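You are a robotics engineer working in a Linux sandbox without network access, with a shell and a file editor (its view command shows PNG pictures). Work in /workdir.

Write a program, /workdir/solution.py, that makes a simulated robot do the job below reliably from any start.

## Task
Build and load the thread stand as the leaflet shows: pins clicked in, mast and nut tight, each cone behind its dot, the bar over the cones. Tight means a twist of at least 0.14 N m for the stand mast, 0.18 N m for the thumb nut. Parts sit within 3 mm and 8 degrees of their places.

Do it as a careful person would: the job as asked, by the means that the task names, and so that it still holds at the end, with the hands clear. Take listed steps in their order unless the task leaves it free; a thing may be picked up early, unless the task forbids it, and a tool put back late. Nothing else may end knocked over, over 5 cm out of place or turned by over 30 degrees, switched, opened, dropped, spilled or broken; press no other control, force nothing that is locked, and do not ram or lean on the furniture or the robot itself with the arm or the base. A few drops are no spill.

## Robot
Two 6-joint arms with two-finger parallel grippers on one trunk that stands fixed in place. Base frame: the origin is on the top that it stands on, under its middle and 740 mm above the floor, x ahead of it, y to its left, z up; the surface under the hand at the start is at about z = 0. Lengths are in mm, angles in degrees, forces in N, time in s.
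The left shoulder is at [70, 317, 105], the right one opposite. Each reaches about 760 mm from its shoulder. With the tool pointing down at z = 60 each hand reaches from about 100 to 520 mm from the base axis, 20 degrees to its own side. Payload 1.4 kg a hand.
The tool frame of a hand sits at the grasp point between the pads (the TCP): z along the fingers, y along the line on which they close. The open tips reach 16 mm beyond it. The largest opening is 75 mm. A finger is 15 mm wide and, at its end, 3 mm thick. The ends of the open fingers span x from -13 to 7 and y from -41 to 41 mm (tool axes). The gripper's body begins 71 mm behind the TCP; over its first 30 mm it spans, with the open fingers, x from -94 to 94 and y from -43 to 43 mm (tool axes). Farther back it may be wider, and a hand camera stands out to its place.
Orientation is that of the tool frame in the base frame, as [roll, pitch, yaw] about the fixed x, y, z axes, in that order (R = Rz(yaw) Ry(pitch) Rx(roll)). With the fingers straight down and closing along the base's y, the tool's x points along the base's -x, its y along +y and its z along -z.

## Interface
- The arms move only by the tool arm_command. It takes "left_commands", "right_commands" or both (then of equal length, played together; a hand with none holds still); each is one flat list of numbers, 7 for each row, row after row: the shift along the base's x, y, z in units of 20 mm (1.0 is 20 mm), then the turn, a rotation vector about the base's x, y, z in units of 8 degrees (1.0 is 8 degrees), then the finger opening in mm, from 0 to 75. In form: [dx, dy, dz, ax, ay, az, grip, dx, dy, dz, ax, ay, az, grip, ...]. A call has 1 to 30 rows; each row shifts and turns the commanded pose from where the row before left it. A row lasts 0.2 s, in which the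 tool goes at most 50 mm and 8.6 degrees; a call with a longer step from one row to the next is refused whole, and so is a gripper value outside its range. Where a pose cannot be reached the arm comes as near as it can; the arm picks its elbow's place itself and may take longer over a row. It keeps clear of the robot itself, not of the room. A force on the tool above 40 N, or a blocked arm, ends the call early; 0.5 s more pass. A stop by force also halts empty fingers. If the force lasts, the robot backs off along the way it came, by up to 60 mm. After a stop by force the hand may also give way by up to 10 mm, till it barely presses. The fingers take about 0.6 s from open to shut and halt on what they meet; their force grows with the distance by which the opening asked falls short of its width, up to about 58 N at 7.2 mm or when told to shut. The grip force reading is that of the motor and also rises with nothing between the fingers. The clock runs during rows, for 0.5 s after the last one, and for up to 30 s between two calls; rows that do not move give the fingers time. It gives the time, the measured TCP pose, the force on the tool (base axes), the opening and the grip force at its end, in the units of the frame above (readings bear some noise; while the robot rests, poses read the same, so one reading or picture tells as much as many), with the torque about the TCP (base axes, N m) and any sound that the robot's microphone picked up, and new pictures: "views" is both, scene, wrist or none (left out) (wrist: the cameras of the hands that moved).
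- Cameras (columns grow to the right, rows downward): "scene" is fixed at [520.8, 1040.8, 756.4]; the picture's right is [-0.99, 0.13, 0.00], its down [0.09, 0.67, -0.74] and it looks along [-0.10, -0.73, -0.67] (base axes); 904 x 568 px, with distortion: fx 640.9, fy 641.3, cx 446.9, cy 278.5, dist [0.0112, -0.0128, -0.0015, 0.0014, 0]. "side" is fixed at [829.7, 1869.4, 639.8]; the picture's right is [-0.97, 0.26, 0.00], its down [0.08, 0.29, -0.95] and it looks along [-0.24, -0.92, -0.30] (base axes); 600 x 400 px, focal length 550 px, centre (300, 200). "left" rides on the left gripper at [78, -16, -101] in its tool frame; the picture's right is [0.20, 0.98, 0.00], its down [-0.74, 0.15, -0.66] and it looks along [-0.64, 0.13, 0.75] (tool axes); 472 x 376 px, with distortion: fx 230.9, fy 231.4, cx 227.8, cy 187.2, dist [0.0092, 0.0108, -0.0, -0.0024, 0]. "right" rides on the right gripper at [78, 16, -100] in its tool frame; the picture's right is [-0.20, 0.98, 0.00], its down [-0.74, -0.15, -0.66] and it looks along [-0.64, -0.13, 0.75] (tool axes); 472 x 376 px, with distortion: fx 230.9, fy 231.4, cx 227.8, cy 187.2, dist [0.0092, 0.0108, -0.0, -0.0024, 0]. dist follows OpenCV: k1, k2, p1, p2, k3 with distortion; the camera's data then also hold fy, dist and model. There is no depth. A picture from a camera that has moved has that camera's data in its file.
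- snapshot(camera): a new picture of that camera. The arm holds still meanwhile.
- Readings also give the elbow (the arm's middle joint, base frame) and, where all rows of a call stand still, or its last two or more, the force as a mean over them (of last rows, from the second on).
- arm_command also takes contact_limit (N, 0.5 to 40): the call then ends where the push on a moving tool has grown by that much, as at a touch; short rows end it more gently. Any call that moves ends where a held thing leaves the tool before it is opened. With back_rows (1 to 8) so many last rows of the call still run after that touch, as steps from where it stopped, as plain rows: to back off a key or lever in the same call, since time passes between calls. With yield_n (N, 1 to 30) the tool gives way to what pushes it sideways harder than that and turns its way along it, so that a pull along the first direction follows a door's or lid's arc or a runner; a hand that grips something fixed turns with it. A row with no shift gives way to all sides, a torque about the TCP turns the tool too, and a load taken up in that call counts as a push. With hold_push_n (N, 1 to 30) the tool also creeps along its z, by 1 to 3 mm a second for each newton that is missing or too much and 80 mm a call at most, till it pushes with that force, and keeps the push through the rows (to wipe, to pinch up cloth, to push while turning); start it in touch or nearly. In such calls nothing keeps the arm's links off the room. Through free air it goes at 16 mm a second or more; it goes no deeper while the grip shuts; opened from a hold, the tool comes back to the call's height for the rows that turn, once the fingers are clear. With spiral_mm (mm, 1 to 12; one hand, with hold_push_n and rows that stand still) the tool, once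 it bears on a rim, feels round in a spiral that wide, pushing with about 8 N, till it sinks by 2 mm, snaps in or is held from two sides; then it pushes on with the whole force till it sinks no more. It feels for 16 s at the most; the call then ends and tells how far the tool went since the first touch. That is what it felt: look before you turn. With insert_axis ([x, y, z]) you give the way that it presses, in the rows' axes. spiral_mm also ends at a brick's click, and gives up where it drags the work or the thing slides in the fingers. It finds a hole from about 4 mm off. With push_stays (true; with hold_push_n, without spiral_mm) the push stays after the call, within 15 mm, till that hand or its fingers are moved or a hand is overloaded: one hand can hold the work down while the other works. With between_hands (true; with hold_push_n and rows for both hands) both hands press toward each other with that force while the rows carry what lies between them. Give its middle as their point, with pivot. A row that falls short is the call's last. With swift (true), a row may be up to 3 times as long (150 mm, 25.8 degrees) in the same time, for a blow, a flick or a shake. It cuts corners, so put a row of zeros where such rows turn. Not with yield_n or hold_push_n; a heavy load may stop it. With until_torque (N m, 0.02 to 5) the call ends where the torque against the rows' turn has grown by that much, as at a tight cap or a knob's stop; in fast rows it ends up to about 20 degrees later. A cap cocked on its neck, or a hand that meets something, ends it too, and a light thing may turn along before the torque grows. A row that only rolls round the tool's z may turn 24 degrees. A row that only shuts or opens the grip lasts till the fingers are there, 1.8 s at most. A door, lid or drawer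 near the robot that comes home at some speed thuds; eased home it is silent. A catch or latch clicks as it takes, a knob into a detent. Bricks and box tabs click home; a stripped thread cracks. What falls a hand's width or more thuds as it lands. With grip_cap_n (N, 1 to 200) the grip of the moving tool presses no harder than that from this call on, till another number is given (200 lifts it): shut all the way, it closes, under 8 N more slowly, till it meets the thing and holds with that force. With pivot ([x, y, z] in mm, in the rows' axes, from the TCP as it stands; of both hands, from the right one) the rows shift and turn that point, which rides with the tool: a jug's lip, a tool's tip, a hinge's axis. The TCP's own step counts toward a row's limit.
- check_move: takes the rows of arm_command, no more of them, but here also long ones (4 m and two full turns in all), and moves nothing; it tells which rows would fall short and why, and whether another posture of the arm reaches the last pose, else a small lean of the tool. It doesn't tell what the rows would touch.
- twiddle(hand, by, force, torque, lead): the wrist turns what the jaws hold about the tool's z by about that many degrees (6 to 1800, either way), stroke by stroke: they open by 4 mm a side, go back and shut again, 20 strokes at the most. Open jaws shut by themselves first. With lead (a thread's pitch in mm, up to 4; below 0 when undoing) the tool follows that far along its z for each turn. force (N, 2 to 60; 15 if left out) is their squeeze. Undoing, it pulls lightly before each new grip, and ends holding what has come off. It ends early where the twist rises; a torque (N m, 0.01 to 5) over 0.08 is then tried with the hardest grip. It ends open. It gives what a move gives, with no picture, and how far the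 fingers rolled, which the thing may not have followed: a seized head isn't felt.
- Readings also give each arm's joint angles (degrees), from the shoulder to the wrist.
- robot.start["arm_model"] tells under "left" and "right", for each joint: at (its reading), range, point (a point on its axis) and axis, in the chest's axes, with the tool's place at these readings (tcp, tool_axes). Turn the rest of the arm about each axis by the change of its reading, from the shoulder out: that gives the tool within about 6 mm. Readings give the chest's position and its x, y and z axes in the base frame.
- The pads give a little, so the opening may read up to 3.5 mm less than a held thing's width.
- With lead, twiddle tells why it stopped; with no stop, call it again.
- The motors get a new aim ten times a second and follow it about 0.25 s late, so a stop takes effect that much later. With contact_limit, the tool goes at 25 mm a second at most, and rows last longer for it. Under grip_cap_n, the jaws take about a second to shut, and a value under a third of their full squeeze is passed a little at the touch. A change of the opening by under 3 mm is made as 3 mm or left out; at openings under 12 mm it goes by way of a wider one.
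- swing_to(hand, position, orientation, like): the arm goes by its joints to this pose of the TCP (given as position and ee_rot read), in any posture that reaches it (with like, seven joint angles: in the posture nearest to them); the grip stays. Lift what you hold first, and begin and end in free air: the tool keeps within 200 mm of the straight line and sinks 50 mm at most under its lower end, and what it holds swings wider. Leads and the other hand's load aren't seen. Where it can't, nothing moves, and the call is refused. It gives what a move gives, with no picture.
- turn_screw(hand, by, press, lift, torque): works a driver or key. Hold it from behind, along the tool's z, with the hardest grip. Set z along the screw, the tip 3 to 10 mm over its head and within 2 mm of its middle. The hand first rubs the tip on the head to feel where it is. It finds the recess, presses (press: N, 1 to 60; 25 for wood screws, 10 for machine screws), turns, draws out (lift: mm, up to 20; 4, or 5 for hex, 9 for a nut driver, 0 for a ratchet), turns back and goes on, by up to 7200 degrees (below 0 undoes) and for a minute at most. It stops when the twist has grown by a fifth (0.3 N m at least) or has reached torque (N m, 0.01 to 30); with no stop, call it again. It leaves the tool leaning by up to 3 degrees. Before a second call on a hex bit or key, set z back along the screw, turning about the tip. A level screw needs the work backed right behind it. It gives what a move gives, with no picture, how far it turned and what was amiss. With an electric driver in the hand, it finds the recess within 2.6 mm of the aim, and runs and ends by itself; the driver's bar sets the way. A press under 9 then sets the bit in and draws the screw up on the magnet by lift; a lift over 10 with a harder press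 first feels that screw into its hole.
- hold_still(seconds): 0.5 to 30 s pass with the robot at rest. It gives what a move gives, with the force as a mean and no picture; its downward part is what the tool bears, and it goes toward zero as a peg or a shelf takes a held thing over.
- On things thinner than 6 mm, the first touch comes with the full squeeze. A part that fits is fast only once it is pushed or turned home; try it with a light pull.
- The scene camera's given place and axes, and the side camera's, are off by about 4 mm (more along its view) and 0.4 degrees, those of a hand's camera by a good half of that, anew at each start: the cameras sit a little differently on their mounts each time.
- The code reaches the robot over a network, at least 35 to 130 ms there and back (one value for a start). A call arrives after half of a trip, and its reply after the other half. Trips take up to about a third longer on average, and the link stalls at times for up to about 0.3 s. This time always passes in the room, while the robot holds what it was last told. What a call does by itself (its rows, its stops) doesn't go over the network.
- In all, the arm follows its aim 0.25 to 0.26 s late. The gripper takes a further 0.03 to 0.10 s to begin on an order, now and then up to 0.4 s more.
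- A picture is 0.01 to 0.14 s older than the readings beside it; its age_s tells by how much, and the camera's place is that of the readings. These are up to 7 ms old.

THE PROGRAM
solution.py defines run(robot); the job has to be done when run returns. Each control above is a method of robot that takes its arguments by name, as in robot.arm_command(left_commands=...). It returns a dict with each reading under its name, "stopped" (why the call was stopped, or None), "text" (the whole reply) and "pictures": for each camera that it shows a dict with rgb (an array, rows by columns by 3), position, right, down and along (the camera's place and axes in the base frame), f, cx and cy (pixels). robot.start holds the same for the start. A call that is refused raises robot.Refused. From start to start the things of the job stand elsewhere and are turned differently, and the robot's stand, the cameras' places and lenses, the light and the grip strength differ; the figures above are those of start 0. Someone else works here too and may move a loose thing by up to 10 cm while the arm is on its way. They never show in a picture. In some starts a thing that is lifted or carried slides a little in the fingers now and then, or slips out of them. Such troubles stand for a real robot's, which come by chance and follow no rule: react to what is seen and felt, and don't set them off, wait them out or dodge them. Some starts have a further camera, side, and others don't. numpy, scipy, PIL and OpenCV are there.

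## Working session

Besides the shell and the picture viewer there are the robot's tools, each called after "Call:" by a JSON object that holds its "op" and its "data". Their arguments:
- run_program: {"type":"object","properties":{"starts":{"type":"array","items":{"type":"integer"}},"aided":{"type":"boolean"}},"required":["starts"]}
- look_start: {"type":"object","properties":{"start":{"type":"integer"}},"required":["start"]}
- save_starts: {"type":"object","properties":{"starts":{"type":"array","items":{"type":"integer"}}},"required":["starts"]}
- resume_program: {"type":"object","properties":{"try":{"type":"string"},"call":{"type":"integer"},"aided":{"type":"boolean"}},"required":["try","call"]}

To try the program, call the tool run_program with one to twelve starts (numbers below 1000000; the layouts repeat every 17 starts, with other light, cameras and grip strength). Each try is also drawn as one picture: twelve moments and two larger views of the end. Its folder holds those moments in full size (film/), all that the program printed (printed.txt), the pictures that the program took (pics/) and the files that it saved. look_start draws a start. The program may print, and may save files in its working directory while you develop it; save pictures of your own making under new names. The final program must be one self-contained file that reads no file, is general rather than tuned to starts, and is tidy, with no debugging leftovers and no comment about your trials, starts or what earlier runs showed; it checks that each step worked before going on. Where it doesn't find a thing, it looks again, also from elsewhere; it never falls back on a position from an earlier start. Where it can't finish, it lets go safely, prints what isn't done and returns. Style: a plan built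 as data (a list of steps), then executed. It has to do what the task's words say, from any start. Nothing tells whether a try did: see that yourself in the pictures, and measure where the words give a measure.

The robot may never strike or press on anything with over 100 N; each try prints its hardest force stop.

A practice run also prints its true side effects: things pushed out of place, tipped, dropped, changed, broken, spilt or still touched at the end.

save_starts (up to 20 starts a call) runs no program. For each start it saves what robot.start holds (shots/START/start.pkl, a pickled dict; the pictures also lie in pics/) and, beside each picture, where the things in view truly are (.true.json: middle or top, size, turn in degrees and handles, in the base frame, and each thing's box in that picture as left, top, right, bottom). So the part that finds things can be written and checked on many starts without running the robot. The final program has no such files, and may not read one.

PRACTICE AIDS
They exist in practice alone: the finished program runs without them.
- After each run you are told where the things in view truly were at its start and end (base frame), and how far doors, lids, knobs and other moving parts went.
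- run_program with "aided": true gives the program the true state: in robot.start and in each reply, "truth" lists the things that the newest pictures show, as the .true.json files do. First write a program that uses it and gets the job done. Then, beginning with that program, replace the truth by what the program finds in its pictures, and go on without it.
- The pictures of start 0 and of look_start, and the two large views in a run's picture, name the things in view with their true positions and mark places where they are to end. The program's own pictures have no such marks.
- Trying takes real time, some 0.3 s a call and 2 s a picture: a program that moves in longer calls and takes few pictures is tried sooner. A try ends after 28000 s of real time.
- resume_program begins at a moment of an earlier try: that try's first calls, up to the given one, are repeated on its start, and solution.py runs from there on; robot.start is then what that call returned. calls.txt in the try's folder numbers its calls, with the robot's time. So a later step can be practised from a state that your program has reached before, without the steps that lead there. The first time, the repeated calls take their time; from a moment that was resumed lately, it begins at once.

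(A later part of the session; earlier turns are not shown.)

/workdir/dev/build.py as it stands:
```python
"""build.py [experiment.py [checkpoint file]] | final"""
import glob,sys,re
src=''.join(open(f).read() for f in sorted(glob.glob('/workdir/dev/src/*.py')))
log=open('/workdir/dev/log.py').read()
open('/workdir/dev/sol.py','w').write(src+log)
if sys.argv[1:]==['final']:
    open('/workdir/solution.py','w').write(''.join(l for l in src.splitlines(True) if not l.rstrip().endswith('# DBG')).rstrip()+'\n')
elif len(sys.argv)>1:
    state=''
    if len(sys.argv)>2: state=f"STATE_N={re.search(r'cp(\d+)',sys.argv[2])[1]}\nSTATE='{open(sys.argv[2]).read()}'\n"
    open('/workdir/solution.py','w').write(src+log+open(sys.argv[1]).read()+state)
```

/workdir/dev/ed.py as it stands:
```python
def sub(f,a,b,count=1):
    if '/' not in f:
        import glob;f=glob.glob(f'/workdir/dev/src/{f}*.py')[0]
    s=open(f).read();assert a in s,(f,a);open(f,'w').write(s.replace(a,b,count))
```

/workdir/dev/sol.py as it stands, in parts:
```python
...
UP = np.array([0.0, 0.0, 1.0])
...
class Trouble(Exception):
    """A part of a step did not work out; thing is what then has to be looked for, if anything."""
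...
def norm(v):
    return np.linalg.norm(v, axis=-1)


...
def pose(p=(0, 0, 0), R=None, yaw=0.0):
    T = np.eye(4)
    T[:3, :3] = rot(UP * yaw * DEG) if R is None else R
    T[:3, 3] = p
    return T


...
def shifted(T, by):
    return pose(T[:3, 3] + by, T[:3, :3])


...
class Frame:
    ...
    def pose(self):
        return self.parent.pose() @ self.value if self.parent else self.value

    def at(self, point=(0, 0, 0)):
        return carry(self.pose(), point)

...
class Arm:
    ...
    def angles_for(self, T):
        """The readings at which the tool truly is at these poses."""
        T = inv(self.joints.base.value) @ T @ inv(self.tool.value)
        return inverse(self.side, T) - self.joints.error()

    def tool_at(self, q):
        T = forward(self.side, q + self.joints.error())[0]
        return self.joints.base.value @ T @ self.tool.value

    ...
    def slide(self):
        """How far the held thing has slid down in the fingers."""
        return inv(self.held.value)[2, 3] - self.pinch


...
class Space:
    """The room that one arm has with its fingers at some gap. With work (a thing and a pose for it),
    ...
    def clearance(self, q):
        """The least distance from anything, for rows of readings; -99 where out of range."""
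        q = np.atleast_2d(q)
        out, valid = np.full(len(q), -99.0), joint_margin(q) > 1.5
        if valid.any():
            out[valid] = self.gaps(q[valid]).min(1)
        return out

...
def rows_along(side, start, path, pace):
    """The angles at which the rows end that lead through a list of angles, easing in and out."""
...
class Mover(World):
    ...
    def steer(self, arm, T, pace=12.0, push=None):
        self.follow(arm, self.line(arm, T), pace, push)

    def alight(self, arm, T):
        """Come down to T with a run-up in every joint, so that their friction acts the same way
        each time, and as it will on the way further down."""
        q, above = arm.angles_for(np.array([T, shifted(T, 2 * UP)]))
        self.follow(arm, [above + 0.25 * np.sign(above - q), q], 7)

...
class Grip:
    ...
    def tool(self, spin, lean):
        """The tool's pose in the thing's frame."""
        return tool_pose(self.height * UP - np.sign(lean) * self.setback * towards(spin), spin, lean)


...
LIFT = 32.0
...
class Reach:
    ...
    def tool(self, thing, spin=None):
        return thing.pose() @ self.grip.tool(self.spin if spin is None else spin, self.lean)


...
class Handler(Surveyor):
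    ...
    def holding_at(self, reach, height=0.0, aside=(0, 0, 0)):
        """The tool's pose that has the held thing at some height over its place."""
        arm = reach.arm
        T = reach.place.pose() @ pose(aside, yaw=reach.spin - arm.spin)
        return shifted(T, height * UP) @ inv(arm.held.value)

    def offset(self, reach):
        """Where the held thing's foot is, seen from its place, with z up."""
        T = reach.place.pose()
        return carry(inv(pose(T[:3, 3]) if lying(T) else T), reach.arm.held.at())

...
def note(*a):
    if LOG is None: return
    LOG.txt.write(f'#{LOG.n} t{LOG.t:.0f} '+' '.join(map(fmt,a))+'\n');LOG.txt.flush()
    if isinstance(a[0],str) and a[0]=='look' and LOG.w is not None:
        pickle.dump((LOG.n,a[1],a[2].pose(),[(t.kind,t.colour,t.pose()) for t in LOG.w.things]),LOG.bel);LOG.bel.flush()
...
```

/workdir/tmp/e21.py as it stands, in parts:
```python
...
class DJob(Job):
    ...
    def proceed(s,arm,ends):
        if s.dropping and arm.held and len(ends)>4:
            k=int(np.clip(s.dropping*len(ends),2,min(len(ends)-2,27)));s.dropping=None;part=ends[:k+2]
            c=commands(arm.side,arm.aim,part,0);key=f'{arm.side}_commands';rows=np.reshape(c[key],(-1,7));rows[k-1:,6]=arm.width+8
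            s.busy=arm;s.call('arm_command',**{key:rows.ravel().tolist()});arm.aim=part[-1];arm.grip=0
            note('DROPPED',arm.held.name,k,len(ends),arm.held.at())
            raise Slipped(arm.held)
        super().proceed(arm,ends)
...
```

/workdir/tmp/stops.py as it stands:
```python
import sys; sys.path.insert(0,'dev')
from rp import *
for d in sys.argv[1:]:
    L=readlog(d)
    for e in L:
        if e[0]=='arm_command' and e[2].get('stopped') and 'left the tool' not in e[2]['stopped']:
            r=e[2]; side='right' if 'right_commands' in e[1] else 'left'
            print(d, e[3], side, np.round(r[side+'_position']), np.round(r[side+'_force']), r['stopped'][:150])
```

```bash
cd /workdir; for s in 8 11 15; do echo == $s; awk '/DROPPED pin/{f=1} f&&/RESULT/{print; exit} f' runs/031_start$s/notes.txt | grep -v -e settle -e guess -e ' look ' -e REVIEW -e inhand | cut -c1-140 | head -42; done
```

```text
== 8
#337 t514 DROPPED pin 13 19 [422.27 -115.10 57.64]
#337 t514 TROUBLE the pin has slipped out of the fingers
#342 t522 SEEK pin 160 True [357.43 -173.73 12.89] [0.49 0.86 0.14]
#347 t533 SEEK pin 210 True [349.75 -164.80 24.98] [0.60 0.80 -0.01]
#352 t543 SEEK pin 260 True [351.33 -167.58 22.03] [0.61 0.79 -0.03]
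#353 t543 CARRY pin 4.00 right 100 0 0 P[201.00 -230.72 6.00][-81.15 60.75 81.15]
#358 t563 TROUBLE the pin is not where it was
#363 t570 SEEK pin 160 True [358.72 -169.17 26.42] [0.60 0.79 -0.10]
#368 t582 SEEK pin 210 True [359.61 -168.03 26.34] [0.60 0.79 -0.12]
#369 t582 CARRY pin 3.42 right 100 0 0 P[166.76 -195.09 6.00][56.94 76.32 -56.94]
#377 t602 closed pin 10.60 P[-11.35 -0.02 41.22][0.06 79.81 0.13]
#381 t611 SLID pin 0.54 0.72 -1.71 P[0.85 -0.73 2.51][-0.52 0.61 0.01]
#382 t613 lower [-4.85 -0.92 10.93] [0.10 -1.50 0.40]
#383 t614 lower [-5.19 -0.89 0.31] [-0.40 -0.80 5.00]
#388 t618 CARRY pin 3.30 right 60 0 130 P[217.54 329.93 0.00][0.00 0.00 -55.55]
#395 t628 closed pin 10.60 P[-12.03 -2.07 58.57][0.41 120.06 0.10]
#397 t630 SLID pin 0.68 0.80 3.68 P[0.16 -0.09 -3.45][-0.04 -0.04 0.01]
#403 t647 lower [0.57 -1.28 7.29] [0.40 0.50 0.50]
#404 t648 lower [-0.93 2.64 5.03] [-0.30 -1.00 1.10]
#409 t652 CARRY pin 3.77 left 35 100 310 P[438.99 -135.18 15.95][0.02 0.04 -0.16]
#417 t664 closed pin 10.60 P[0.61 -0.08 66.03][-117.23 98.84 37.00]
#430 t685 probe pin (0, 0) [-0.40 -2.09 6.30] [2.84 -2.21 -8.58] [1.67 0.04 -10.57] 2.50
#431 t686 lower [2.77 -0.84 0.78] [4.80 -6.40 3.30]
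#431 t686 click [4.80 -6.40 3.30] [2.77 -0.84 0.78]
#432 t687 click [2.60 -3.60 5.80] [1.84 -1.14 -0.35]
#433 t688 click [-2.00 2.90 1.70] [0.49 -1.20 -1.48]
#434 t689 click [0.40 -0.20 6.40] [-0.04 -1.25 -2.29]
#435 t690 click [-2.00 2.00 7.50] [-1.37 -0.60 -3.82]
#436 t691 click [1.00 -0.90 12.40] [-2.52 -0.36 -4.71]
#437 t692 click [1.90 -2.80 16.20] [-3.37 -0.68 -5.73]
#438 t693 click [-0.10 -0.90 18.00] [-4.61 -0.59 -7.20]
#439 t694 click [0.80 0.90 18.50] [-5.89 0.48 -9.91]
#440 t695 click [-1.70 1.20 21.00] [-6.94 0.34 -11.09]
#441 t696 click [1.90 -3.50 25.60] [-7.78 0.12 -13.80]
#442 t696 click [0.70 -2.40 27.50] [-9.07 0.53 -18.41]
#443 t698   REPLY arm_command stopped in row 2 (left hand): the arm was blocked; the commanded pose is now the measured one ['stopped in row
#444 t699 TROUBLE the pin did not click
#447 t702 ANEW pin 4.70 15 P[18.00 -135.10 16.00][0.00 0.00 0.00]
#455 t714 closed pin 10.60 P[-0.46 0.72 66.48][-28.88 162.71 3.68]
#456 t715 lower [0.25 -0.02 0.57] [2.50 1.50 2.20]
#456 t715 click [2.50 1.50 2.20] [0.25 -0.02 0.57]
#457 t716 click [3.50 0.80 6.60] [0.19 -0.26 0.44]
== 11
#336 t565 DROPPED pin 6 22 [353.09 -80.02 83.38]
#336 t565 TROUBLE the pin has slipped out of the fingers
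#341 t572 SEEK pin 160 True [346.28 -11.88 5.99] [-0.00 -1.00 -0.00]
#346 t583 SEEK pin 210 True [346.26 -12.21 5.99] [-0.00 -1.00 -0.00]
#347 t583 CARRY pin -9.36 left 100 0 0 P[344.52 127.30 6.00][48.27 80.30 -48.27]
#363 t615 TROUBLE the left hand does not get to its place
#366 t618 CARRY pin -8.75 left 100 0 0 P[322.24 149.93 6.00][52.25 78.57 -52.25]
#386 t646 TROUBLE the left hand does not get to its place
#389 t649 CARRY pin -8.60 left 100 0 0 P[208.88 -38.31 6.00][55.69 76.95 -55.69]
#407 t678 closed pin 10.40 P[-11.25 4.67 20.71][-0.43 79.05 0.47]
#412 t686 lower [0.69 -0.96 7.64] [-0.20 1.50 0.40]
#413 t687 lower [1.44 -0.99 -0.66] [0.20 -2.00 5.10]
#418 t690 CARRY pin 1.92 right 60 0 200 P[324.57 283.24 0.00][0.00 0.00 -135.08]
#421 t705 TROUBLE the pin is not where it was
#426 t712 SEEK pin 160 True [208.22 -38.80 5.99] [0.32 -0.95 -0.00]
#430 t718 SEEK pin 210 True [232.84 -115.48 -5.66] [-0.31 0.95 0.05]
#435 t732 SEEK pin 260 True [233.03 -116.55 -7.99] [-0.30 0.94 0.15]
#436 t732 CARRY pin -2.31 left -80 180 180 P[328.53 367.37 6.00][89.77 53.29 -89.77]
#445 t759 closed pin 10.40 P[-12.40 1.55 67.47][137.40 -0.72 116.24]
#449 t768 SLID pin 0.35 0.89 14.00 P[-1.30 -0.64 -14.17][-0.30 1.88 0.02]
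#450 t770 lower [-0.76 0.03 15.29] [3.10 0.90 0.30]
#451 t772 lower [-3.30 0.71 0.61] [0.20 -0.10 0.00]
#456 t775 CARRY pin 2.13 left 60 0 300 P[512.41 363.64 0.00][0.00 -0.00 66.43]
#464 t792 closed pin 10.40 P[-14.18 0.41 60.71][-0.95 119.63 0.58]
#470 t806 lower [-0.69 0.79 10.07] [-0.30 -0.90 0.90]
#471 t807 lower [-1.82 0.16 -1.89] [0.00 0.70 2.20]
#476 t811 CARRY pin 6.09 left 15 300 130 P[228.93 145.63 0.00][-0.00 0.00 -172.84]
#483 t821 closed pin 10.40 P[0.60 0.79 65.92][83.39 144.32 -10.44]
#487 t828 SLID pin 0.65 0.78 -2.12 P[-0.11 0.07 1.86][-0.03 0.01 0.01]
#488 t830 lower [0.17 -2.05 15.98] [0.70 -0.70 1.10]
#489 t831 lower [1.14 -1.48 14.13] [-0.30 0.40 12.50]
#494 t835 CARRY pin 6.05 right 15 240 0 P[439.14 -335.26 16.12][-0.00 0.05 -0.08]
#502 t851 closed pin 10.40 P[1.51 -0.33 67.08][148.40 85.81 -19.67]
#504 t853 SLID pin 0.78 0.95 1.76 P[-2.20 -3.03 -1.69][-1.37 1.05 0.00]
#512 t867 probe pin (0, 0) [-0.28 -0.02 3.37] [-0.63 -0.05 -1.76] [-0.95 -0.10 -1.49] 6.70
#516 t871 probe pin (-1.5, 0) [-2.50 0.35 4.86] [-2.52 0.42 -1.56] [-2.71 0.76 -1.44] 7.90
#520 t876 probe pin (1.5, 0) [1.58 -0.19 3.76] [3.48 -0.22 -8.37] [3.38 -0.51 -8.74] 0.40
#521 t878 lower [2.84 -2.15 -0.04] [4.10 0.40 0.40]
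#521 t878 click [4.10 0.40 0.40] [2.84 -2.15 -0.04]
#522 t879 click [0.10 0.30 1.70] [2.61 -2.18 -1.64]
#523 t880 click [0.00 0.00 4.20] [2.43 -2.16 -2.05]
#524 t881 click [0.10 0.80 7.00] [2.31 -2.25 -2.45]
== 15
#311 t544 DROPPED pin 13 27 [374.38 -100.25 117.29]
#311 t544 TROUBLE the pin has slipped out of the fingers
#316 t552 SEEK pin 160 False [374.44 -100.36 117.28] [-0.22 0.01 0.98]
#319 t558 SEEK pin 210 False [374.47 -100.33 117.34] [-0.22 0.01 0.98]
#322 t566 SEEK pin 260 True [299.15 -123.52 6.02] [0.69 0.72 0.00]
#327 t576 SEEK pin 310 False [299.15 -123.54 6.02] [0.69 0.72 0.00]
#330 t585 SEEK pin 360 False [299.17 -123.54 6.02] [0.69 0.72 0.00]
#333 t593 SEEK pin 410 False [299.18 -123.53 6.02] [0.69 0.72 0.00]
#336 t601 SEEK pin 460 False [299.19 -123.54 6.02] [0.69 0.72 0.00]
#339 t609 SEEK pin 510 True [295.38 -119.40 5.99] [0.70 0.72 0.00]
#344 t619 SEEK pin 560 True [298.93 -116.10 12.32] [0.70 0.71 -0.00]
#345 t619 CARRY pin 3.74 right 100 0 0 P[300.68 -292.48 6.00][-69.23 69.31 69.23]
#353 t641 closed pin 10.30 P[-10.27 -0.17 39.96][0.28 80.62 -0.32]
#355 t643 SLID pin 0.51 0.75 -1.96 P[3.20 -0.19 1.55][-0.07 1.55 -0.01]
#358 t650 lower [-0.06 -2.42 11.02] [0.70 0.10 1.10]
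#359 t651 lower [0.25 -1.06 -0.65] [-1.10 -0.70 0.40]
#364 t654 CARRY pin 3.42 right 60 0 300 P[277.59 327.62 -0.00][-0.00 0.00 130.43]
#371 t666 closed pin 11.00 P[-12.35 0.63 59.06][-0.45 120.22 -0.38]
#377 t680 lower [-0.44 -4.02 13.23] [-0.90 -2.40 1.40]
#378 t682 lower [3.92 -6.76 13.27] [1.30 1.60 1.40]
#383 t686 CARRY pin 6.14 left 15 240 290 P[218.91 -77.23 -0.00][-0.00 -0.00 6.55]
#391 t700 closed pin 10.80 P[1.06 0.64 65.37][148.53 85.99 -19.01]
#393 t702 SLID pin 0.76 0.97 0.31 P[-0.94 -3.22 -0.28][-0.52 -0.25 -0.00]
#397 t712 lower [-1.79 2.11 11.47] [0.40 -1.10 0.40]
#398 t713 lower [0.75 1.19 -0.61] [-0.20 -0.80 1.50]
#403 t717 CARRY pin 6.08 right 15 40 10 P[438.37 -233.57 16.12][-0.03 0.07 -0.08]
#411 t731 closed pin 10.80 P[-0.92 -1.17 67.17][-56.40 155.68 7.46]
#420 t743 probe pin (0, 0) [0.42 0.61 3.56] [2.84 0.38 -6.32] [2.01 -0.60 -6.22] 0.90
#421 t745 lower [2.80 0.49 0.22] [0.40 0.20 1.10]
#421 t745 click [0.40 0.20 1.10] [2.80 0.49 0.22]
#422 t746 click [0.10 -0.60 4.20] [2.45 0.31 -0.43]
#423 t747 click [1.90 -0.60 7.20] [2.42 0.44 -0.59]
#424 t748 click [2.30 -0.20 10.20] [2.26 0.20 -1.05]
#425 t749 click [-0.30 0.30 12.50] [2.18 0.18 -1.45]
#426 t750 click [1.30 -0.10 16.90] [2.10 -0.25 -1.70]
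#427 t751 click [-0.70 -0.70 17.00] [1.81 0.14 -2.01]
#428 t752 click [0.40 -0.20 18.30] [1.72 -0.10 -2.66]
#429 t753 click [0.80 0.70 23.80] [-0.49 -1.33 -4.15]
#430 t754 click [-0.50 -0.20 24.70] [-1.08 -0.80 -5.99]
#431 t755 click [-0.20 -0.50 25.90] [-1.85 -1.06 -8.42]
#432 t756 click [0.00 0.20 27.70] [-2.24 -0.89 -8.81]
#433 t757 click [-0.30 0.40 30.10] [-2.64 -1.62 -9.20]
```

```bash
cd /workdir; sed -n 60,187p dev/src/20_shapes.py; for s in 8 11 15; do grep -c snap runs/031_start$s/notes.txt; grep -e snap -e 'RESULT.*pin' runs/031_start$s/notes.txt | cut -c1-120; done
```

```text
                    add(points[k], tangent[k], radial[k], None, 0)
            for (r0, z0), (r1, z1) in zip(profile, profile[1:]):
                away = eye - (x, y, 0)
                ratio = (r0 + (r1 - r0) * (eye[2] - z0) / max(z1 - z0, 1e-6)) / norm(away[:2])
                if z1 - z0 < 1 or abs(ratio) >= 1:
                    continue
                for sense in (-1, 1):
                    radial = towards(bearing(away) + sense * np.arccos(ratio) / DEG)
                    add(*line((x, y, z0) + r0 * radial, (x, y, z1) + r1 * radial), radial, tone, 1)
        for x, y, z, r, tone in self.rims:
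            if eye[2] > z:
                add(*circle(x, y, z, r), tone, 0)
        for hx, hy, low, high, tone in self.slabs:
            for out, reach, half in (((1, 0, 0), hx, hy), ((-1, 0, 0), hx, hy),
                                     ((0, 1, 0), hy, hx), ((0, -1, 0), hy, hx)):
                out = np.array(out, float)
                z = low if eye @ out > reach else high
                middle, along = reach * out + z * UP, (half - 3) * np.cross(UP, out)
                add(*line(middle - along, middle + along), out + (UP if z == high else -UP), tone, 1)
        return np.vstack(rows)

    def blocks(self, start, end):
        """Which of the straight lines from start to end run through the shape."""
        way = end - start
        way = np.where(np.abs(way) < 1e-9, 1e-9, way)
        hit = np.zeros(len(start), bool)
        for hx, hy, low, high, _ in self.slabs:
            a = ([0.3 - hx, 0.3 - hy, low + 0.3] - start) / way
            b = ([hx - 0.3, hy - 0.3, high - 0.3] - start) / way
            hit |= np.minimum(a, b).max(1).clip(0) < np.maximum(a, b).min(1).clip(None, 1)
        x, y, z0, z1, r0, r1 = self.drums.T[:, :, None]
        a, b = (z0 + 0.05 - start[:, 2]) / way[:, 2], (z1 - 0.05 - start[:, 2]) / way[:, 2]
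        first, last = np.minimum(a, b).clip(0), np.maximum(a, b).clip(None, 1)
        slope = (r1 - r0) / (z1 - z0)
        px, py = start[:, 0] - x, start[:, 1] - y
        r, dr = r0 - 0.3 + slope * (start[:, 2] - z0), slope * way[:, 2]
        square = way[:, 0] ** 2 + way[:, 1] ** 2 - dr ** 2
        linear = px * way[:, 0] + py * way[:, 1] - r * dr
        nearest = np.clip(-linear / np.maximum(square, 1e-9), first, last)
        inside = np.min([(square * t + 2 * linear) * t for t in (first, nearest, last)], 0)
        return hit | ((first < last) & (inside + px ** 2 + py ** 2 - r ** 2 < 0)).any(0)

    def distance(self, points):
        """How far points lie from the shape; below zero inside it."""
        gaps = [np.stack([np.abs(points[:, 0]) - hx, np.abs(points[:, 1]) - hy,
                          np.maximum(low - points[:, 2], points[:, 2] - high)])
                for hx, hy, low, high, _ in self.slabs]
        for x, y, z0, z1, r0, r1 in self.drums:
            r = r0 + (r1 - r0) * np.clip((points[:, 2] - z0) / (z1 - z0), 0, 1)
            gaps.append(np.stack([np.hypot(points[:, 0] - x, points[:, 1] - y) - r,
                                  np.maximum(z0 - points[:, 2], points[:, 2] - z1)]))
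        return np.min([np.sqrt((g.clip(0) ** 2).sum(0)) + g.max(0).clip(None, 0) for g in gaps], 0)

    def balls(self):
        """Balls (x, y, z, radius) along the shape's surface."""
        balls = []
        for x, y, z0, z1, r0, r1 in self.drums:
            size = min(r0, r1, 8, (z1 - z0) / 2)
            for t in np.linspace(0, 1, 1 + int((z1 - z0) / 12)):
                ring = r0 + t * (r1 - r0) - size
                centre = (x, y, z0 + size + t * (z1 - z0 - 2 * size))
                balls += [(*centre + ring * towards(a), size)
                          for a in range(0, 360, 45 if ring > 5 else 120 if ring > 1 else 360)]
        for hx, hy, low, high, _ in self.slabs:
            r = (high - low) / 2
            for x in (r - hx, hx - r):
                balls += ball_chain((x, r - hy, low + r), (x, hy - r, low + r), r, int(hy / 7))
        return np.array(balls)


def rod(radius, low, high, tone=None, at=(0, 0)):
    return (*at, [(radius, low), (radius, high)], tone)


# The plate's x runs from the dots to the sockets, its y along their row.
ROW_X, DOT_X, RING_X, PLATE_TOP, BOSS_TOP, STUD_TOP = 18.0, -43.8, -36.5, 15.8, 29.7, 42.0
STATIONS = (135.1, 58.0, -58.0, -135.1)
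RACK_MAST, RACK_PINS, RACK_FLOOR, RACK_TOP = -100.3, (-44.2, 3.8, 51.8, 99.8), 10.0, 25.8
PIN_LENGTH, MAST_SHOULDER, MAST_LENGTH = 82.0, 165.0, 185.0


def plate_shape(dots=(None,) * 4):
    return Shape(
        [rod(13, PLATE_TOP, BOSS_TOP - 0.2, at=(ROW_X, y)) for y in STATIONS]
        + [rod(11.5, PLATE_TOP, BOSS_TOP, at=(ROW_X, 0)), rod(3, BOSS_TOP, STUD_TOP, at=(ROW_X, 0)),
           rod(22.3, PLATE_TOP, 23, at=(RING_X, 0))],
        [(ROW_X, y, BOSS_TOP - 0.2, 6.2, "dark") for y in STATIONS]
        + [(DOT_X, y, PLATE_TOP, 8.8, tone) for y, tone in zip(STATIONS, dots)],
        [(62, 174.6, 3.6, PLATE_TOP - 1.4, "mint")])


def cone_shape(colour):
    return Shape([(0, 0, [(27.8, 6), (20.4, 100)], colour), rod(13.5, 100, 108, "white")],
                 [(0, 0, 108, 10.3, "dark")])


SHAPES = {
    "plate": plate_shape(),
    "rack": Shape([rod(12.4, RACK_FLOOR, RACK_TOP, at=(0, y)) for y in (RACK_MAST, *RACK_PINS)],
                  [(0, y, RACK_TOP, 7.6, "dark") for y in RACK_PINS]
                  + [(0, RACK_MAST, RACK_TOP, 9.8, "dark")], [(24.3, 124.7, 0, 9.5, None)]),
    "easel": Shape(slabs=[(60, 208, 0, 115, None)]),
    "leaflet": Shape(slabs=[(150, 208, -3, 0, "white")]),
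    "mast": Shape([rod(8, 0, MAST_SHOULDER), rod(12, 120.8, 146.8, "dark"),
                   rod(2.7, MAST_SHOULDER, MAST_LENGTH)]),
    "pin": Shape([(0, 0, [(6, 0), (6, 76), (3.5, PIN_LENGTH)], None)]),
    "holder": Shape([(0, 0, [(27.9, 0), (27.9, 4), (17.5, 4), (14.8, 35.8), (12.2, 40)], "white")],
                    [(0, 0, 40, 6.1, "dark")]),
    "bar": Shape(rims=[(0, 0, 10, 3.5, "dark")] + [(0, y, 10, 4.7, "dark") for y in STATIONS],
                 slabs=[(11, 150, 0, 10, "white")]),
    "nut": Shape([(0, 0, [(7.5, 0), (7.5, 3.8), (14.3, 3.8), (14.3, 18)], "dark")],
                 [(0, 0, 18, 3.5, "dark")]),
    "cushion": Shape([rod(19, 0, 21),
                      (0, 0, [(18.6, 21), (17.2, 24), (14, 28), (8.6, 31.5), (2, 33)], "pink")]),
}


def on_its_side(dip, radius, length):
    """The pose of a fallen thing: its middle over the origin, its top towards y, its x down."""
    R = rot((-dip * DEG, 0, 0)) @ [[0, -1, 0], [0, 0, 1], [-1, 0, 0]]
    return pose((0, -length / 2, radius), R)


FALLEN = {"cone": on_its_side(4.5, 28.2, 108), "pin": on_its_side(0, 6, PIN_LENGTH),
          "mast": on_its_side(-1.9, 8, MAST_LENGTH), "holder": on_its_side(22, 27.4, 40),
          "nut": on_its_side(0, 14.3, 18), "cushion": on_its_side(0, 19, 33)}


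3
#228 t382   REPLY arm_command None ['heard: snap']
#233 t387 RESULT done the pin at 135 mm along the row
#284 t443   REPLY arm_command None ['heard: snap']
#289 t448 RESULT done the pin at 58 mm along the row
#320 t491   REPLY arm_command None ['heard: snap']
#325 t497 RESULT done the pin at -58 mm along the row
#568 t827 RESULT failed the pin at -135 mm along the row the pin did not click
3
#240 t443   REPLY arm_command None ['heard: snap']
#245 t448 RESULT done the pin at 135 mm along the row
#278 t490   REPLY arm_command None ['heard: snap']
#283 t495 RESULT done the pin at 58 mm along the row
#319 t541   REPLY arm_command None ['heard: snap']
#324 t546 RESULT done the pin at -58 mm along the row
#614 t976 RESULT failed the pin at -135 mm along the row the pin did not click
3
#234 t443   REPLY arm_command None ['heard: snap']
#239 t448 RESULT done the pin at 135 mm along the row
#263 t479   REPLY arm_command None ['heard: snap']
#268 t485 RESULT done the pin at 58 mm along the row
#295 t520   REPLY arm_command None ['heard: snap']
#300 t526 RESULT done the pin at -58 mm along the row
#590 t922 RESULT failed the pin at -135 mm along the row the pin did not click
```

```bash
cd /workdir; cat dev/src/45_find.py | sed -n 95,181p; cat dev/src/65_survey.py
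```

```text
            votes[range(len(STATIONS)), view.lookup(tones, uv)] += view.inside(uv)
        votes[:, TONES.index("red")] += votes[:, TONES.index("pink")]
        order = max(itertools.permutations(THREAD_COLOURS),
                    key=lambda o: sum(v[TONES.index(c)] for v, c in zip(votes, o)))
        return order, np.array([v[TONES.index(c)] for v, c in zip(votes, order)])



PALE = ("white", "grey")
BODY_TONES = {"mast": (*PALE, "dark"), "cone": ("white",), "nut": ("dark",), "cushion": (*PALE, "pink")}


class Patches:
    """The patches of a fallen thing's tones in some views: a guide to it in whatever attitude."""

    def __init__(self, views, thing, known, rng):
        self.views, self.shape, self.rng = views, thing.shape, rng
        self.middle = thing.shape.height / 2 * UP
        cloud = rng.uniform(-1, 1, (20000, 3)) * (self.middle + (self.shape.radius, self.shape.radius, 0))
        self.marks = cloud[np.abs(self.shape.distance(cloud + self.middle) + 1.5) < 0.7][:70]
        tones = [*BODY_TONES.get(thing.kind, PALE), thing.colour]
        self.depths = []  # how many pixels deep each lies in a patch; nan where that is not known
        for view in views:
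            own = view.toned(tones)
            size = int(70 * view.focal[0] / max(norm(view.pose()[:3, 3] - thing.at() * [1, 1, 0]), 200))
            wide = cv2.dilate(cv2.morphologyEx(own, cv2.MORPH_OPEN, np.ones((size, size))), np.ones((9, 9)))
            unknown = (wide | view.hidden(t for t in known if not t.shape.slabs or t.kind == "bar")
                       | view.hidden(t for t in known if t.kind in ("easel", "leaflet")) & view.toned(PALE))
            unknown &= 1 - view.toned([thing.colour])
            inner, outer = (cv2.distanceTransform(mask, cv2.DIST_L2, 3).clip(0, 999)
                            for mask in (own | unknown, 1 - own | unknown))
            self.depths.append(np.where(unknown, np.nan, inner - outer))

    def cover(self, R, middles):
        """How well the thing covers patches at some poses; each view adds up to 1 or takes it off."""
        points, total = self.marks @ R.transpose(0, 2, 1) + middles[:, None], 0
        broadside = np.prod(np.linalg.svd(self.marks)[1][:2])
        for view, depths in zip(self.views, self.depths):
            local = carry(inv(view.pose()), points)
            uv, scale = view.pixels(local), local[..., 2] / view.focal[0]
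            depth = view.lookup(depths, uv) * scale
            worth = np.where(depth > 0, 1, 0.5 + 1.5 * depth / (8 + np.abs(depth)))
            worth = np.nan_to_num(worth * (view.inside(uv) & (local[..., 2] > 30))).mean(1)
            flat = (uv - uv.mean(1, keepdims=True)) * scale[..., None]
            area = np.sqrt(np.abs(np.linalg.det(flat.transpose(0, 2, 1) @ flat))) / broadside
            total = total + np.where(worth > 0, worth * area ** 0.4, worth)
        return total

    def merit(self, T):
        return self.cover(T[None, :3, :3], carry(T, [self.middle]))[0] / len(self.views)

    def poses(self, centre, within, count=3):
        """The unlike poses round a point that cover best, by letting many climb to better ones."""
        def rate(turns, places):
            middles = places - np.outer((self.marks @ turns[:, 2].T).min(0) - 1.5, UP)
            return self.cover(turns, middles) - 0.002 * places[:, 2], middles

        R = Rotation.random(3000, self.rng).as_matrix()
        R[::5] = np.eye(3)
        p = (centre + self.rng.normal(size=(len(R), 3)) * within / 2) * [1, 1, 0]
        merit, middles = rate(R, p)
        for size in np.geomspace(30, 1.5, 60):
            step = self.rng.normal(size=(len(R), 6)) * size * self.rng.uniform(0.2, 1, (len(R), 1))
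            turns = Rotation.from_rotvec(step[:, 3:] * 1.5 * DEG).as_matrix() @ R
            places = np.maximum(p + step[:, :3] * [1, 1, 0.5], (-np.inf, -np.inf, 0))
            merits, lifted = rate(turns, places)
            k = merits > merit
            R[k], p[k], merit[k], middles[k] = turns[k], places[k], merits[k], lifted[k]
            k = np.argsort(-merit)[:max(200, int(0.88 * len(R)))]
            R, p, merit, middles = R[k], p[k], merit[k], middles[k]
        chosen = []
        for k in range(len(R)):
            if all(norm(middles[k] - middles[j]) > 25 or abs(R[k, :, 2] @ R[j, :, 2]) < 0.9 for j in chosen):
                chosen.append(k)
        return [pose(middles[k], turn) @ pose(-self.middle)
                for k in chosen[:count] for turn in attitudes(self.shape, R[k])]


def attitudes(shape, R):
    """The attitudes that a thing may have if it looks like R from afar; its x points downhill."""
    if shape.slabs:
        across = unit(np.cross(R[:, 1], UP))
        return [np.c_[across, R[:, 1], np.cross(across, R[:, 1])]]
    axes = [R[:, 2], -R[:, 2], UP][:2 if shape.height > 50 else 3]
    return [rot(UP * bearing(z) * DEG) @ rot((0, np.arccos(np.clip(z[2], -1, 1)), 0))
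            for z in axes if z[2] > -0.8]

# ---------------------------------------------------------------- surveying the table

ABOVE_ALL = 205.0
TABLE_GRID = np.array([(x, y, 0.0) for x in range(60, 800, 40) for y in range(-680, 700, 40)])


class Surveyor(Mover):
    """Finds the things at the start, and again when one is not where it was."""

    def missing(self):
        wanted = [("plate", None), ("rack", None), *LOOSE]
        for thing in self.things:
            if (thing.kind, thing.colour) in wanted:
                wanted.remove((thing.kind, thing.colour))
        return wanted

    def take_stock(self, views):
        """Add all that the views show; big things first, as they hide or resemble small ones."""
        if not self.plate:
            self.plate = self.discover(views, "plate")
            if not self.plate:
                return
            self.add_leaflet(views)
        self.rack = self.rack or self.discover(views, "rack", riders=IN_RACK)
        for kind, colour in dict.fromkeys(self.missing()):
            while (kind, colour) in self.missing() and self.rack and self.discover(views, kind, colour):
                pass
        order, votes = Search(views, []).dots(self.plate.pose())
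        if not self.dots and votes.min() >= 10:
            self.dots, self.plate.shape = order, plate_shape(order)

    def add_leaflet(self, views):
        """Look for the leaflet on its easel behind the plate; the arms keep clear of it."""
        easel = self.add("easel", self.table, pose(), spread())
        leaflet = self.add("leaflet", easel, LEAFLET_ON_EASEL, spread(1, 1, 0.5, 0.1))
        fits, saved = [], self.belief.save()
        for y in (-55, -115, 5):
            easel.put(self.table, self.plate.value @ pose((250, y, 0)), spread(25, yaw=4))
            count, share = self.trial(views, [leaflet], 0.45, 100)
            fits.append((count * share ** 3, self.belief.save()))
            self.belief.restore(saved)
        self.belief.restore(max(fits, key=lambda entry: entry[0])[1])

    def overlook(self, arms, points, worth, floor=0.0):
        """Look at some points with the hand's camera that can see them best."""
        arm, q = self.vantage(arms, points, worth, floor)
        if arm:
            with contextlib.suppress(Blocked):
                self.travel(arm, q, floor=floor, room=0)
        return self.look((arm or arms[0]).side)

    def open_ground(self):
        """Points of the table within reach, and not behind the plate's back edge."""
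        points = TABLE_GRID[np.any([norm(TABLE_GRID - arm_base(s)) < 740 for s in SIGN], 0)]
        if self.plate:
            points = points[carry(inv(self.plate.pose()), points)[:, 0] < BACK_OF_TABLE - 40]
        for easel in self.all("easel"):
            points = points[easel.shape.distance(carry(inv(easel.pose()), points)) > 10]
        return points

    def survey(self):
        arms = list(self.arms.values())
        views = [self.view("scene", self.robot.start["pictures"]["scene"])]
        for arm in arms:
            self.rise(arm)
        views.append(self.look("scene"))
        self.take_stock(views)
        points = self.open_ground()
        worth = np.exp(-(norm(points - (300, 0, 0)) / 550) ** 2) * (1 - 0.8 * views[-1].shows(points))
        for k in range(14):
            if k < len(arms) and self.plate:
                marks = self.plate.at([(x, y, 10) for x in (-60, 60) for y in (-170, -60, 60, 170)])
                views.append(self.overlook([arms[k]], marks, np.ones(len(marks)), ABOVE_ALL))
            elif self.missing() or not self.dots:
                views.append(self.overlook(arms, points, worth, ABOVE_ALL))
            else:
                return
            worth *= 1 - 0.8 * sight(views[-1].pose(), points)
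            self.take_stock(views)
        if self.missing() or not self.dots:
            raise Trouble(f"could not find: {[kind for kind, _ in self.missing()] or 'the dots'}")

    def review(self):
        """See by the scene's camera whether all stands where it stood, and follow what has moved."""
        view = self.look("scene")
        for thing in self.things:
            count, share = view.support.get(thing, (0, 0))
            if thing.parent is self.table and count >= 15 and share < 0.4:
                before = thing.at()  # DBG
                self.locate([view], thing, 130)
                note("REVIEW", thing.name, count, share, before, thing.at())  # DBG
        return view

    def seek(self, thing, places=()):
        """Find a thing that is not where it was, looking from elsewhere if need be, and confirm the
        find by a closer look. It may also be at one of some places off the table's top."""
        arms = [arm for arm in self.arms.values() if not arm.held]
        self.lost, centre, points = thing, thing.at(thing.shape.height / 2 * UP), self.open_ground()
        worth = 0.02 + np.exp(-(norm(points[:, :2] - centre[:2]) / 140) ** 2)
        self.call("hold_still", seconds=4)
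        views, found = [self.look(self.busy.side)], False
        for within in range(160, 700, 50):
            views = [*views[-5:], self.review()]
            suspect = thing.at() if found else np.inf
            found = (self.locate(views, thing, within) if thing in (self.plate, self.rack)
                     else self.retrieve(views, thing, places, centre, within))
            note("SEEK", thing.name, within, found, thing.at(), thing.pose()[:3, 2])  # DBG
            if found and norm(thing.at() - suspect) < 15:
                self.lost = None
                return
            if found:
                ends = thing.at([(0, 0, 0), (0, 0, thing.shape.height)])
                views += [self.overlook([arm], ends, np.ones(2), ABOVE_ALL) for arm in arms]
            else:
                views.append(self.overlook(arms, points, worth, ABOVE_ALL))
                worth *= 1 - 0.7 * sight(views[-1].pose(), points)
        raise Trouble(f"the {thing.name} is nowhere to be found")

    def retrieve(self, views, thing, places, centre, within):
        """Move a thing to where it suits some views best, if it does anywhere: upright or leaning at
        one of some places, upright on the table, or in any attitude round a point."""
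        patches = Patches(views, thing, [t for t in self.things if t is not thing], self.rng)
        stands, tumbled = self.stands(views, [thing], within), [thing.pose(), *patches.poses(centre, within)]
        flat = [T for T in stands if self.vacant(T, [thing])][:3] + [
            pose(carry(T, patches.middle) * [1, 1, 0], yaw=bearing(T[:3, 2]) - 90) @ FALLEN[thing.kind]
            for T in tumbled if lying(T) and thing.kind in FALLEN]
        turn = bool(thing.shape.slabs)
        guesses = [(place, spread(1, 4, tilt, 20 * turn), 60, favour)
                   for place in places for tilt, favour in ((1, 0.06), (6, 0))]
        guesses += [(Fixed(self.table, T), spread(6, 0.1, 0.03, 6 * (turn or lying(T))), 15, 0.06) for T in flat]
        guesses += [(Fixed(self.table, T), spread(8, 8, 2, 2), 25, 0) for T in stands[:2]]
        guesses += [(Fixed(self.table, T), spread(4, 5, 4, 4), 15, 0) for T in tumbled]
        best, kept, saved = 0.68, None, self.belief.save()
        for guess, sigma, leeway, favour in guesses:
            thing.put(guess.parent, guess.value.copy(), sigma)
            count, share = self.trial(views, [thing], 0.4, leeway)
            away = norm((thing.at(patches.middle) - centre)[:2])
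            merit = (share * count / (count + 12) + favour + 0.25 * patches.merit(thing.pose())
                     - 0.1 * (away / 350) ** 2)
            note("  guess", merit, share, count, favour, thing.at(thing.shape.height / 2 * UP), thing.pose()[2, 2])  # DBG
            if count >= 25 and merit > best:
                self.belief.loosen(thing.index, np.minimum(sigma, spread(1.5, 1.5, 1.5, 1.5)))
                best, kept = merit, self.belief.save()
            self.belief.restore(saved)
        self.belief.restore(kept or saved)
        return kept is not None
```

```bash
cd /workdir; python3 - <<'E'
import sys; sys.path.insert(0,'dev')
from ed import sub
sub('60','''        self.proceed(arm, rows_along(arm.side, arm.aim, aims, pace))
        if push is None:''','''        self.proceed(arm, rows_along(arm.side, arm.aim, aims, pace))
        if norm(arm.force) > BUMP and norm(arm.tool_at(path[-1][None])[0, :3, 3] - arm.tool.at()) > 3:
            raise Trouble(f"the {arm.side} hand has met something")
        if push is None:''')
sub('60','''ELBOW_ROOM = 130.0  # between an arm that is about to work and the other one
''','''ELBOW_ROOM = 130.0  # between an arm that is about to work and the other one
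BUMP = 16.0  # a force beyond what the joints' friction accounts for
''')
sub('85','''            self.steer(reach.arm, self.holding_at(reach, 9))
            self.alight(reach.arm, self.holding_at(reach, 4))
''','''            height = max(self.offset(reach)[2], 0)
            self.steer(reach.arm, self.holding_at(reach, height + 9))
            self.alight(reach.arm, self.holding_at(reach, height + 4))
''')
sub('80','''            self.steer(arm, shifted(arm.tool.pose(), arm.slide() * UP), push=0)

''','''            self.steer(arm, shifted(arm.tool.pose(), arm.slide() * UP), push=0)
        self.draw_out(arm)

    def draw_out(self, arm):
        """Lift the held thing on, straight up, for as long as it is hemmed in."""
        space = Space(self, arm, arm.gap)
        for _ in range(4):
            higher = shifted(arm.tool.pose(), LIFT * UP)
            here, there = space.clearance(np.vstack([arm.q, arm.angles_for(higher)]))
            note("draw out", here, there)  # DBG
            if here > 7 or there < here - 1:
                return
            self.steer(arm, higher)

''')
E
OMP_NUM_THREADS=1 python3 tmp/stops.py runs/02[678]_start* | cut -c1-200; cat tmp/e12.py; tail -30 tmp/e21.py
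```

```text
import traceback
def run(robot):
    if 'STATE' in globals():
        w,x=restore(robot);w.survey=lambda:None
    else:
        r=Log(robot);w=r.w=Job(r)
    try: w.execute(PLAN)
    except Exception as e:
        note('FAIL',traceback.format_exc());print('FAIL',repr(e))
import traceback
class DJob(Job):
    dropping=None;armed=False
    def take(s,thing,reach):
        super().take(thing,reach)
        if s.armed: s.armed=False;s.dropping=s.dice.uniform(0.15,0.9)
    def proceed(s,arm,ends):
        if s.dropping and arm.held and len(ends)>4:
            k=int(np.clip(s.dropping*len(ends),2,min(len(ends)-2,27)));s.dropping=None;part=ends[:k+2]
            c=commands(arm.side,arm.aim,part,0);key=f'{arm.side}_commands';rows=np.reshape(c[key],(-1,7));rows[k-1:,6]=arm.width+8
            s.busy=arm;s.call('arm_command',**{key:rows.ravel().tolist()});arm.aim=part[-1];arm.grip=0
            note('DROPPED',arm.held.name,k,len(ends),arm.held.at())
            raise Slipped(arm.held)
        super().proceed(arm,ends)
def run(robot):
    if 'STATE' in globals(): w,x=restore(robot)
    else:
        r=Log(robot);w=r.w=DJob(r);w.dice=np.random.default_rng(int(abs(robot.start['left_position'][0])*100+abs(robot.start['right_position'][1])*10))
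    try:
        if 'STATE' not in globals(): w.survey()
        for k,step in enumerate(PLAN[:UPTO]):
            if step in w.done or any(PLAN[j] not in w.done for j in NEEDS.get(k,())): continue
            w.armed=k in DROPS;checkpoint(w)
            try: w.achieve(step,PLAN[k+1:]);note('RESULT done',step)
            except Trouble as t:
                note('RESULT failed',step,t);print('failed',step,t);w.dropping=None;w.stand_back();w.lost=None
        w.stand_back()
    except Exception as e:
        note('FAIL',traceback.format_exc());print('FAIL',repr(e))
UPTO,DROPS,NEEDS=16,(0,4,8,9,11,13,14,15),{8:[4],12:[8],13:[0],14:[13]}
```

```bash
cd /workdir; cp -r dev/src bak/src_032; python3 dev/build.py; python3 dev/build.py tmp/e21.py runs/031_start14/cp814.txt; python3 dev/lint.py solution.py; ls -la solution.py
```

```text
-rw-r--r-- 1 agent agent 504878 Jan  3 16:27 solution.py
```

Call:
{"op": "resume_program", "data": {"try": "031_start14", "call": 814}}

```text
start 14: the program ran to its end; ended at 2691 s after 564 calls; force stops 1, the hardest at 84 N; side effects: none; picture: runs/032_start14/film.png
truly, at the start (base frame, mm): cone holder middle [197.0, -9.0, 20.0], turned -150.0 degrees; overlock cone middle [464.0, -462.0, 54.0], turned -102.0 degrees; cone holder middle [125.0, 165.0, 20.0], turned 40.0 degrees; overlock cone middle [368.0, -452.0, 54.0], turned 109.0 degrees; cone holder middle [437.0, 69.0, 20.0], turned 134.0 degrees; overlock cone middle [438.0, -565.0, 54.0], turned -86.0 degrees; cone holder middle [609.0, 137.0, 20.0], turned 179.0 degrees; overlock cone middle [349.0, -549.0, 54.0], turned -107.0 degrees; guide bar middle [205.0, -416.0, 5.0], turned -83.0 degrees; pin cushion middle [303.0, 217.0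, 17.0], turned 23.0 degrees; spool pin middle [310.0, 104.0, 51.0], turned -91.0 degrees; spool pin middle [309.0, 56.0, 51.0], turned -91.0 degrees; spool pin middle [309.0, 8.0, 51.0], turned -91.0 degrees; spool pin middle [308.0, -40.0, 51.0], turned -91.0 degrees; stand mast middle [307.0, -96.0, 103.0], turned -91.0 degrees; thumb nut middle [303.0, -249.0, 9.0], turned -70.0 degrees
truly, at the end (base frame, mm): cone holder middle [439.0, -142.0, 50.0], turned -165.0 degrees; overlock cone middle [438.0, -65.0, 88.0], turned 20.0 degrees; cone holder middle [438.0, -258.0, 50.0], turned 9.0 degrees; overlock cone middle [440.0, -143.0, 88.0], turned 179.0 degrees; cone holder middle [438.0, -335.0, 50.0], turned 120.0 degrees; overlock cone middle [439.0, -256.0, 88.0], turned -95.0 degrees; cone holder middle [439.0, -65.0, 50.0], turned 159.0 degrees; overlock cone middle [437.0, -336.0, 88.0], turned -81.0 degrees; guide bar middle [396.0, -292.0, 27.0], turned -2.0 degrees; pin cushion middle [382.0, -198.0, 33.0], turned 130.0 degrees; spool pin middle [438.0, -335.0, 57.0], turned -147.0 degrees; spool pin middle [438.0, -142.0, 57.0], turned -101.0 degrees; spool pin middle [438.0, -65.0, 57.0], turned -130.0 degrees; spool pin middle [438.0, -258.0, 57.0], turned 169.0 degrees; stand mast middle [438.0, -200.0, 123.0], turned 125.0 degrees; thumb nut middle [257.0, -311.0, 14.0], turned -31.0 degrees
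failed the bar at 0 mm along the row the bar is nowhere to be found
failed the cushion at 0 mm along the row the cushion is not where it was
```

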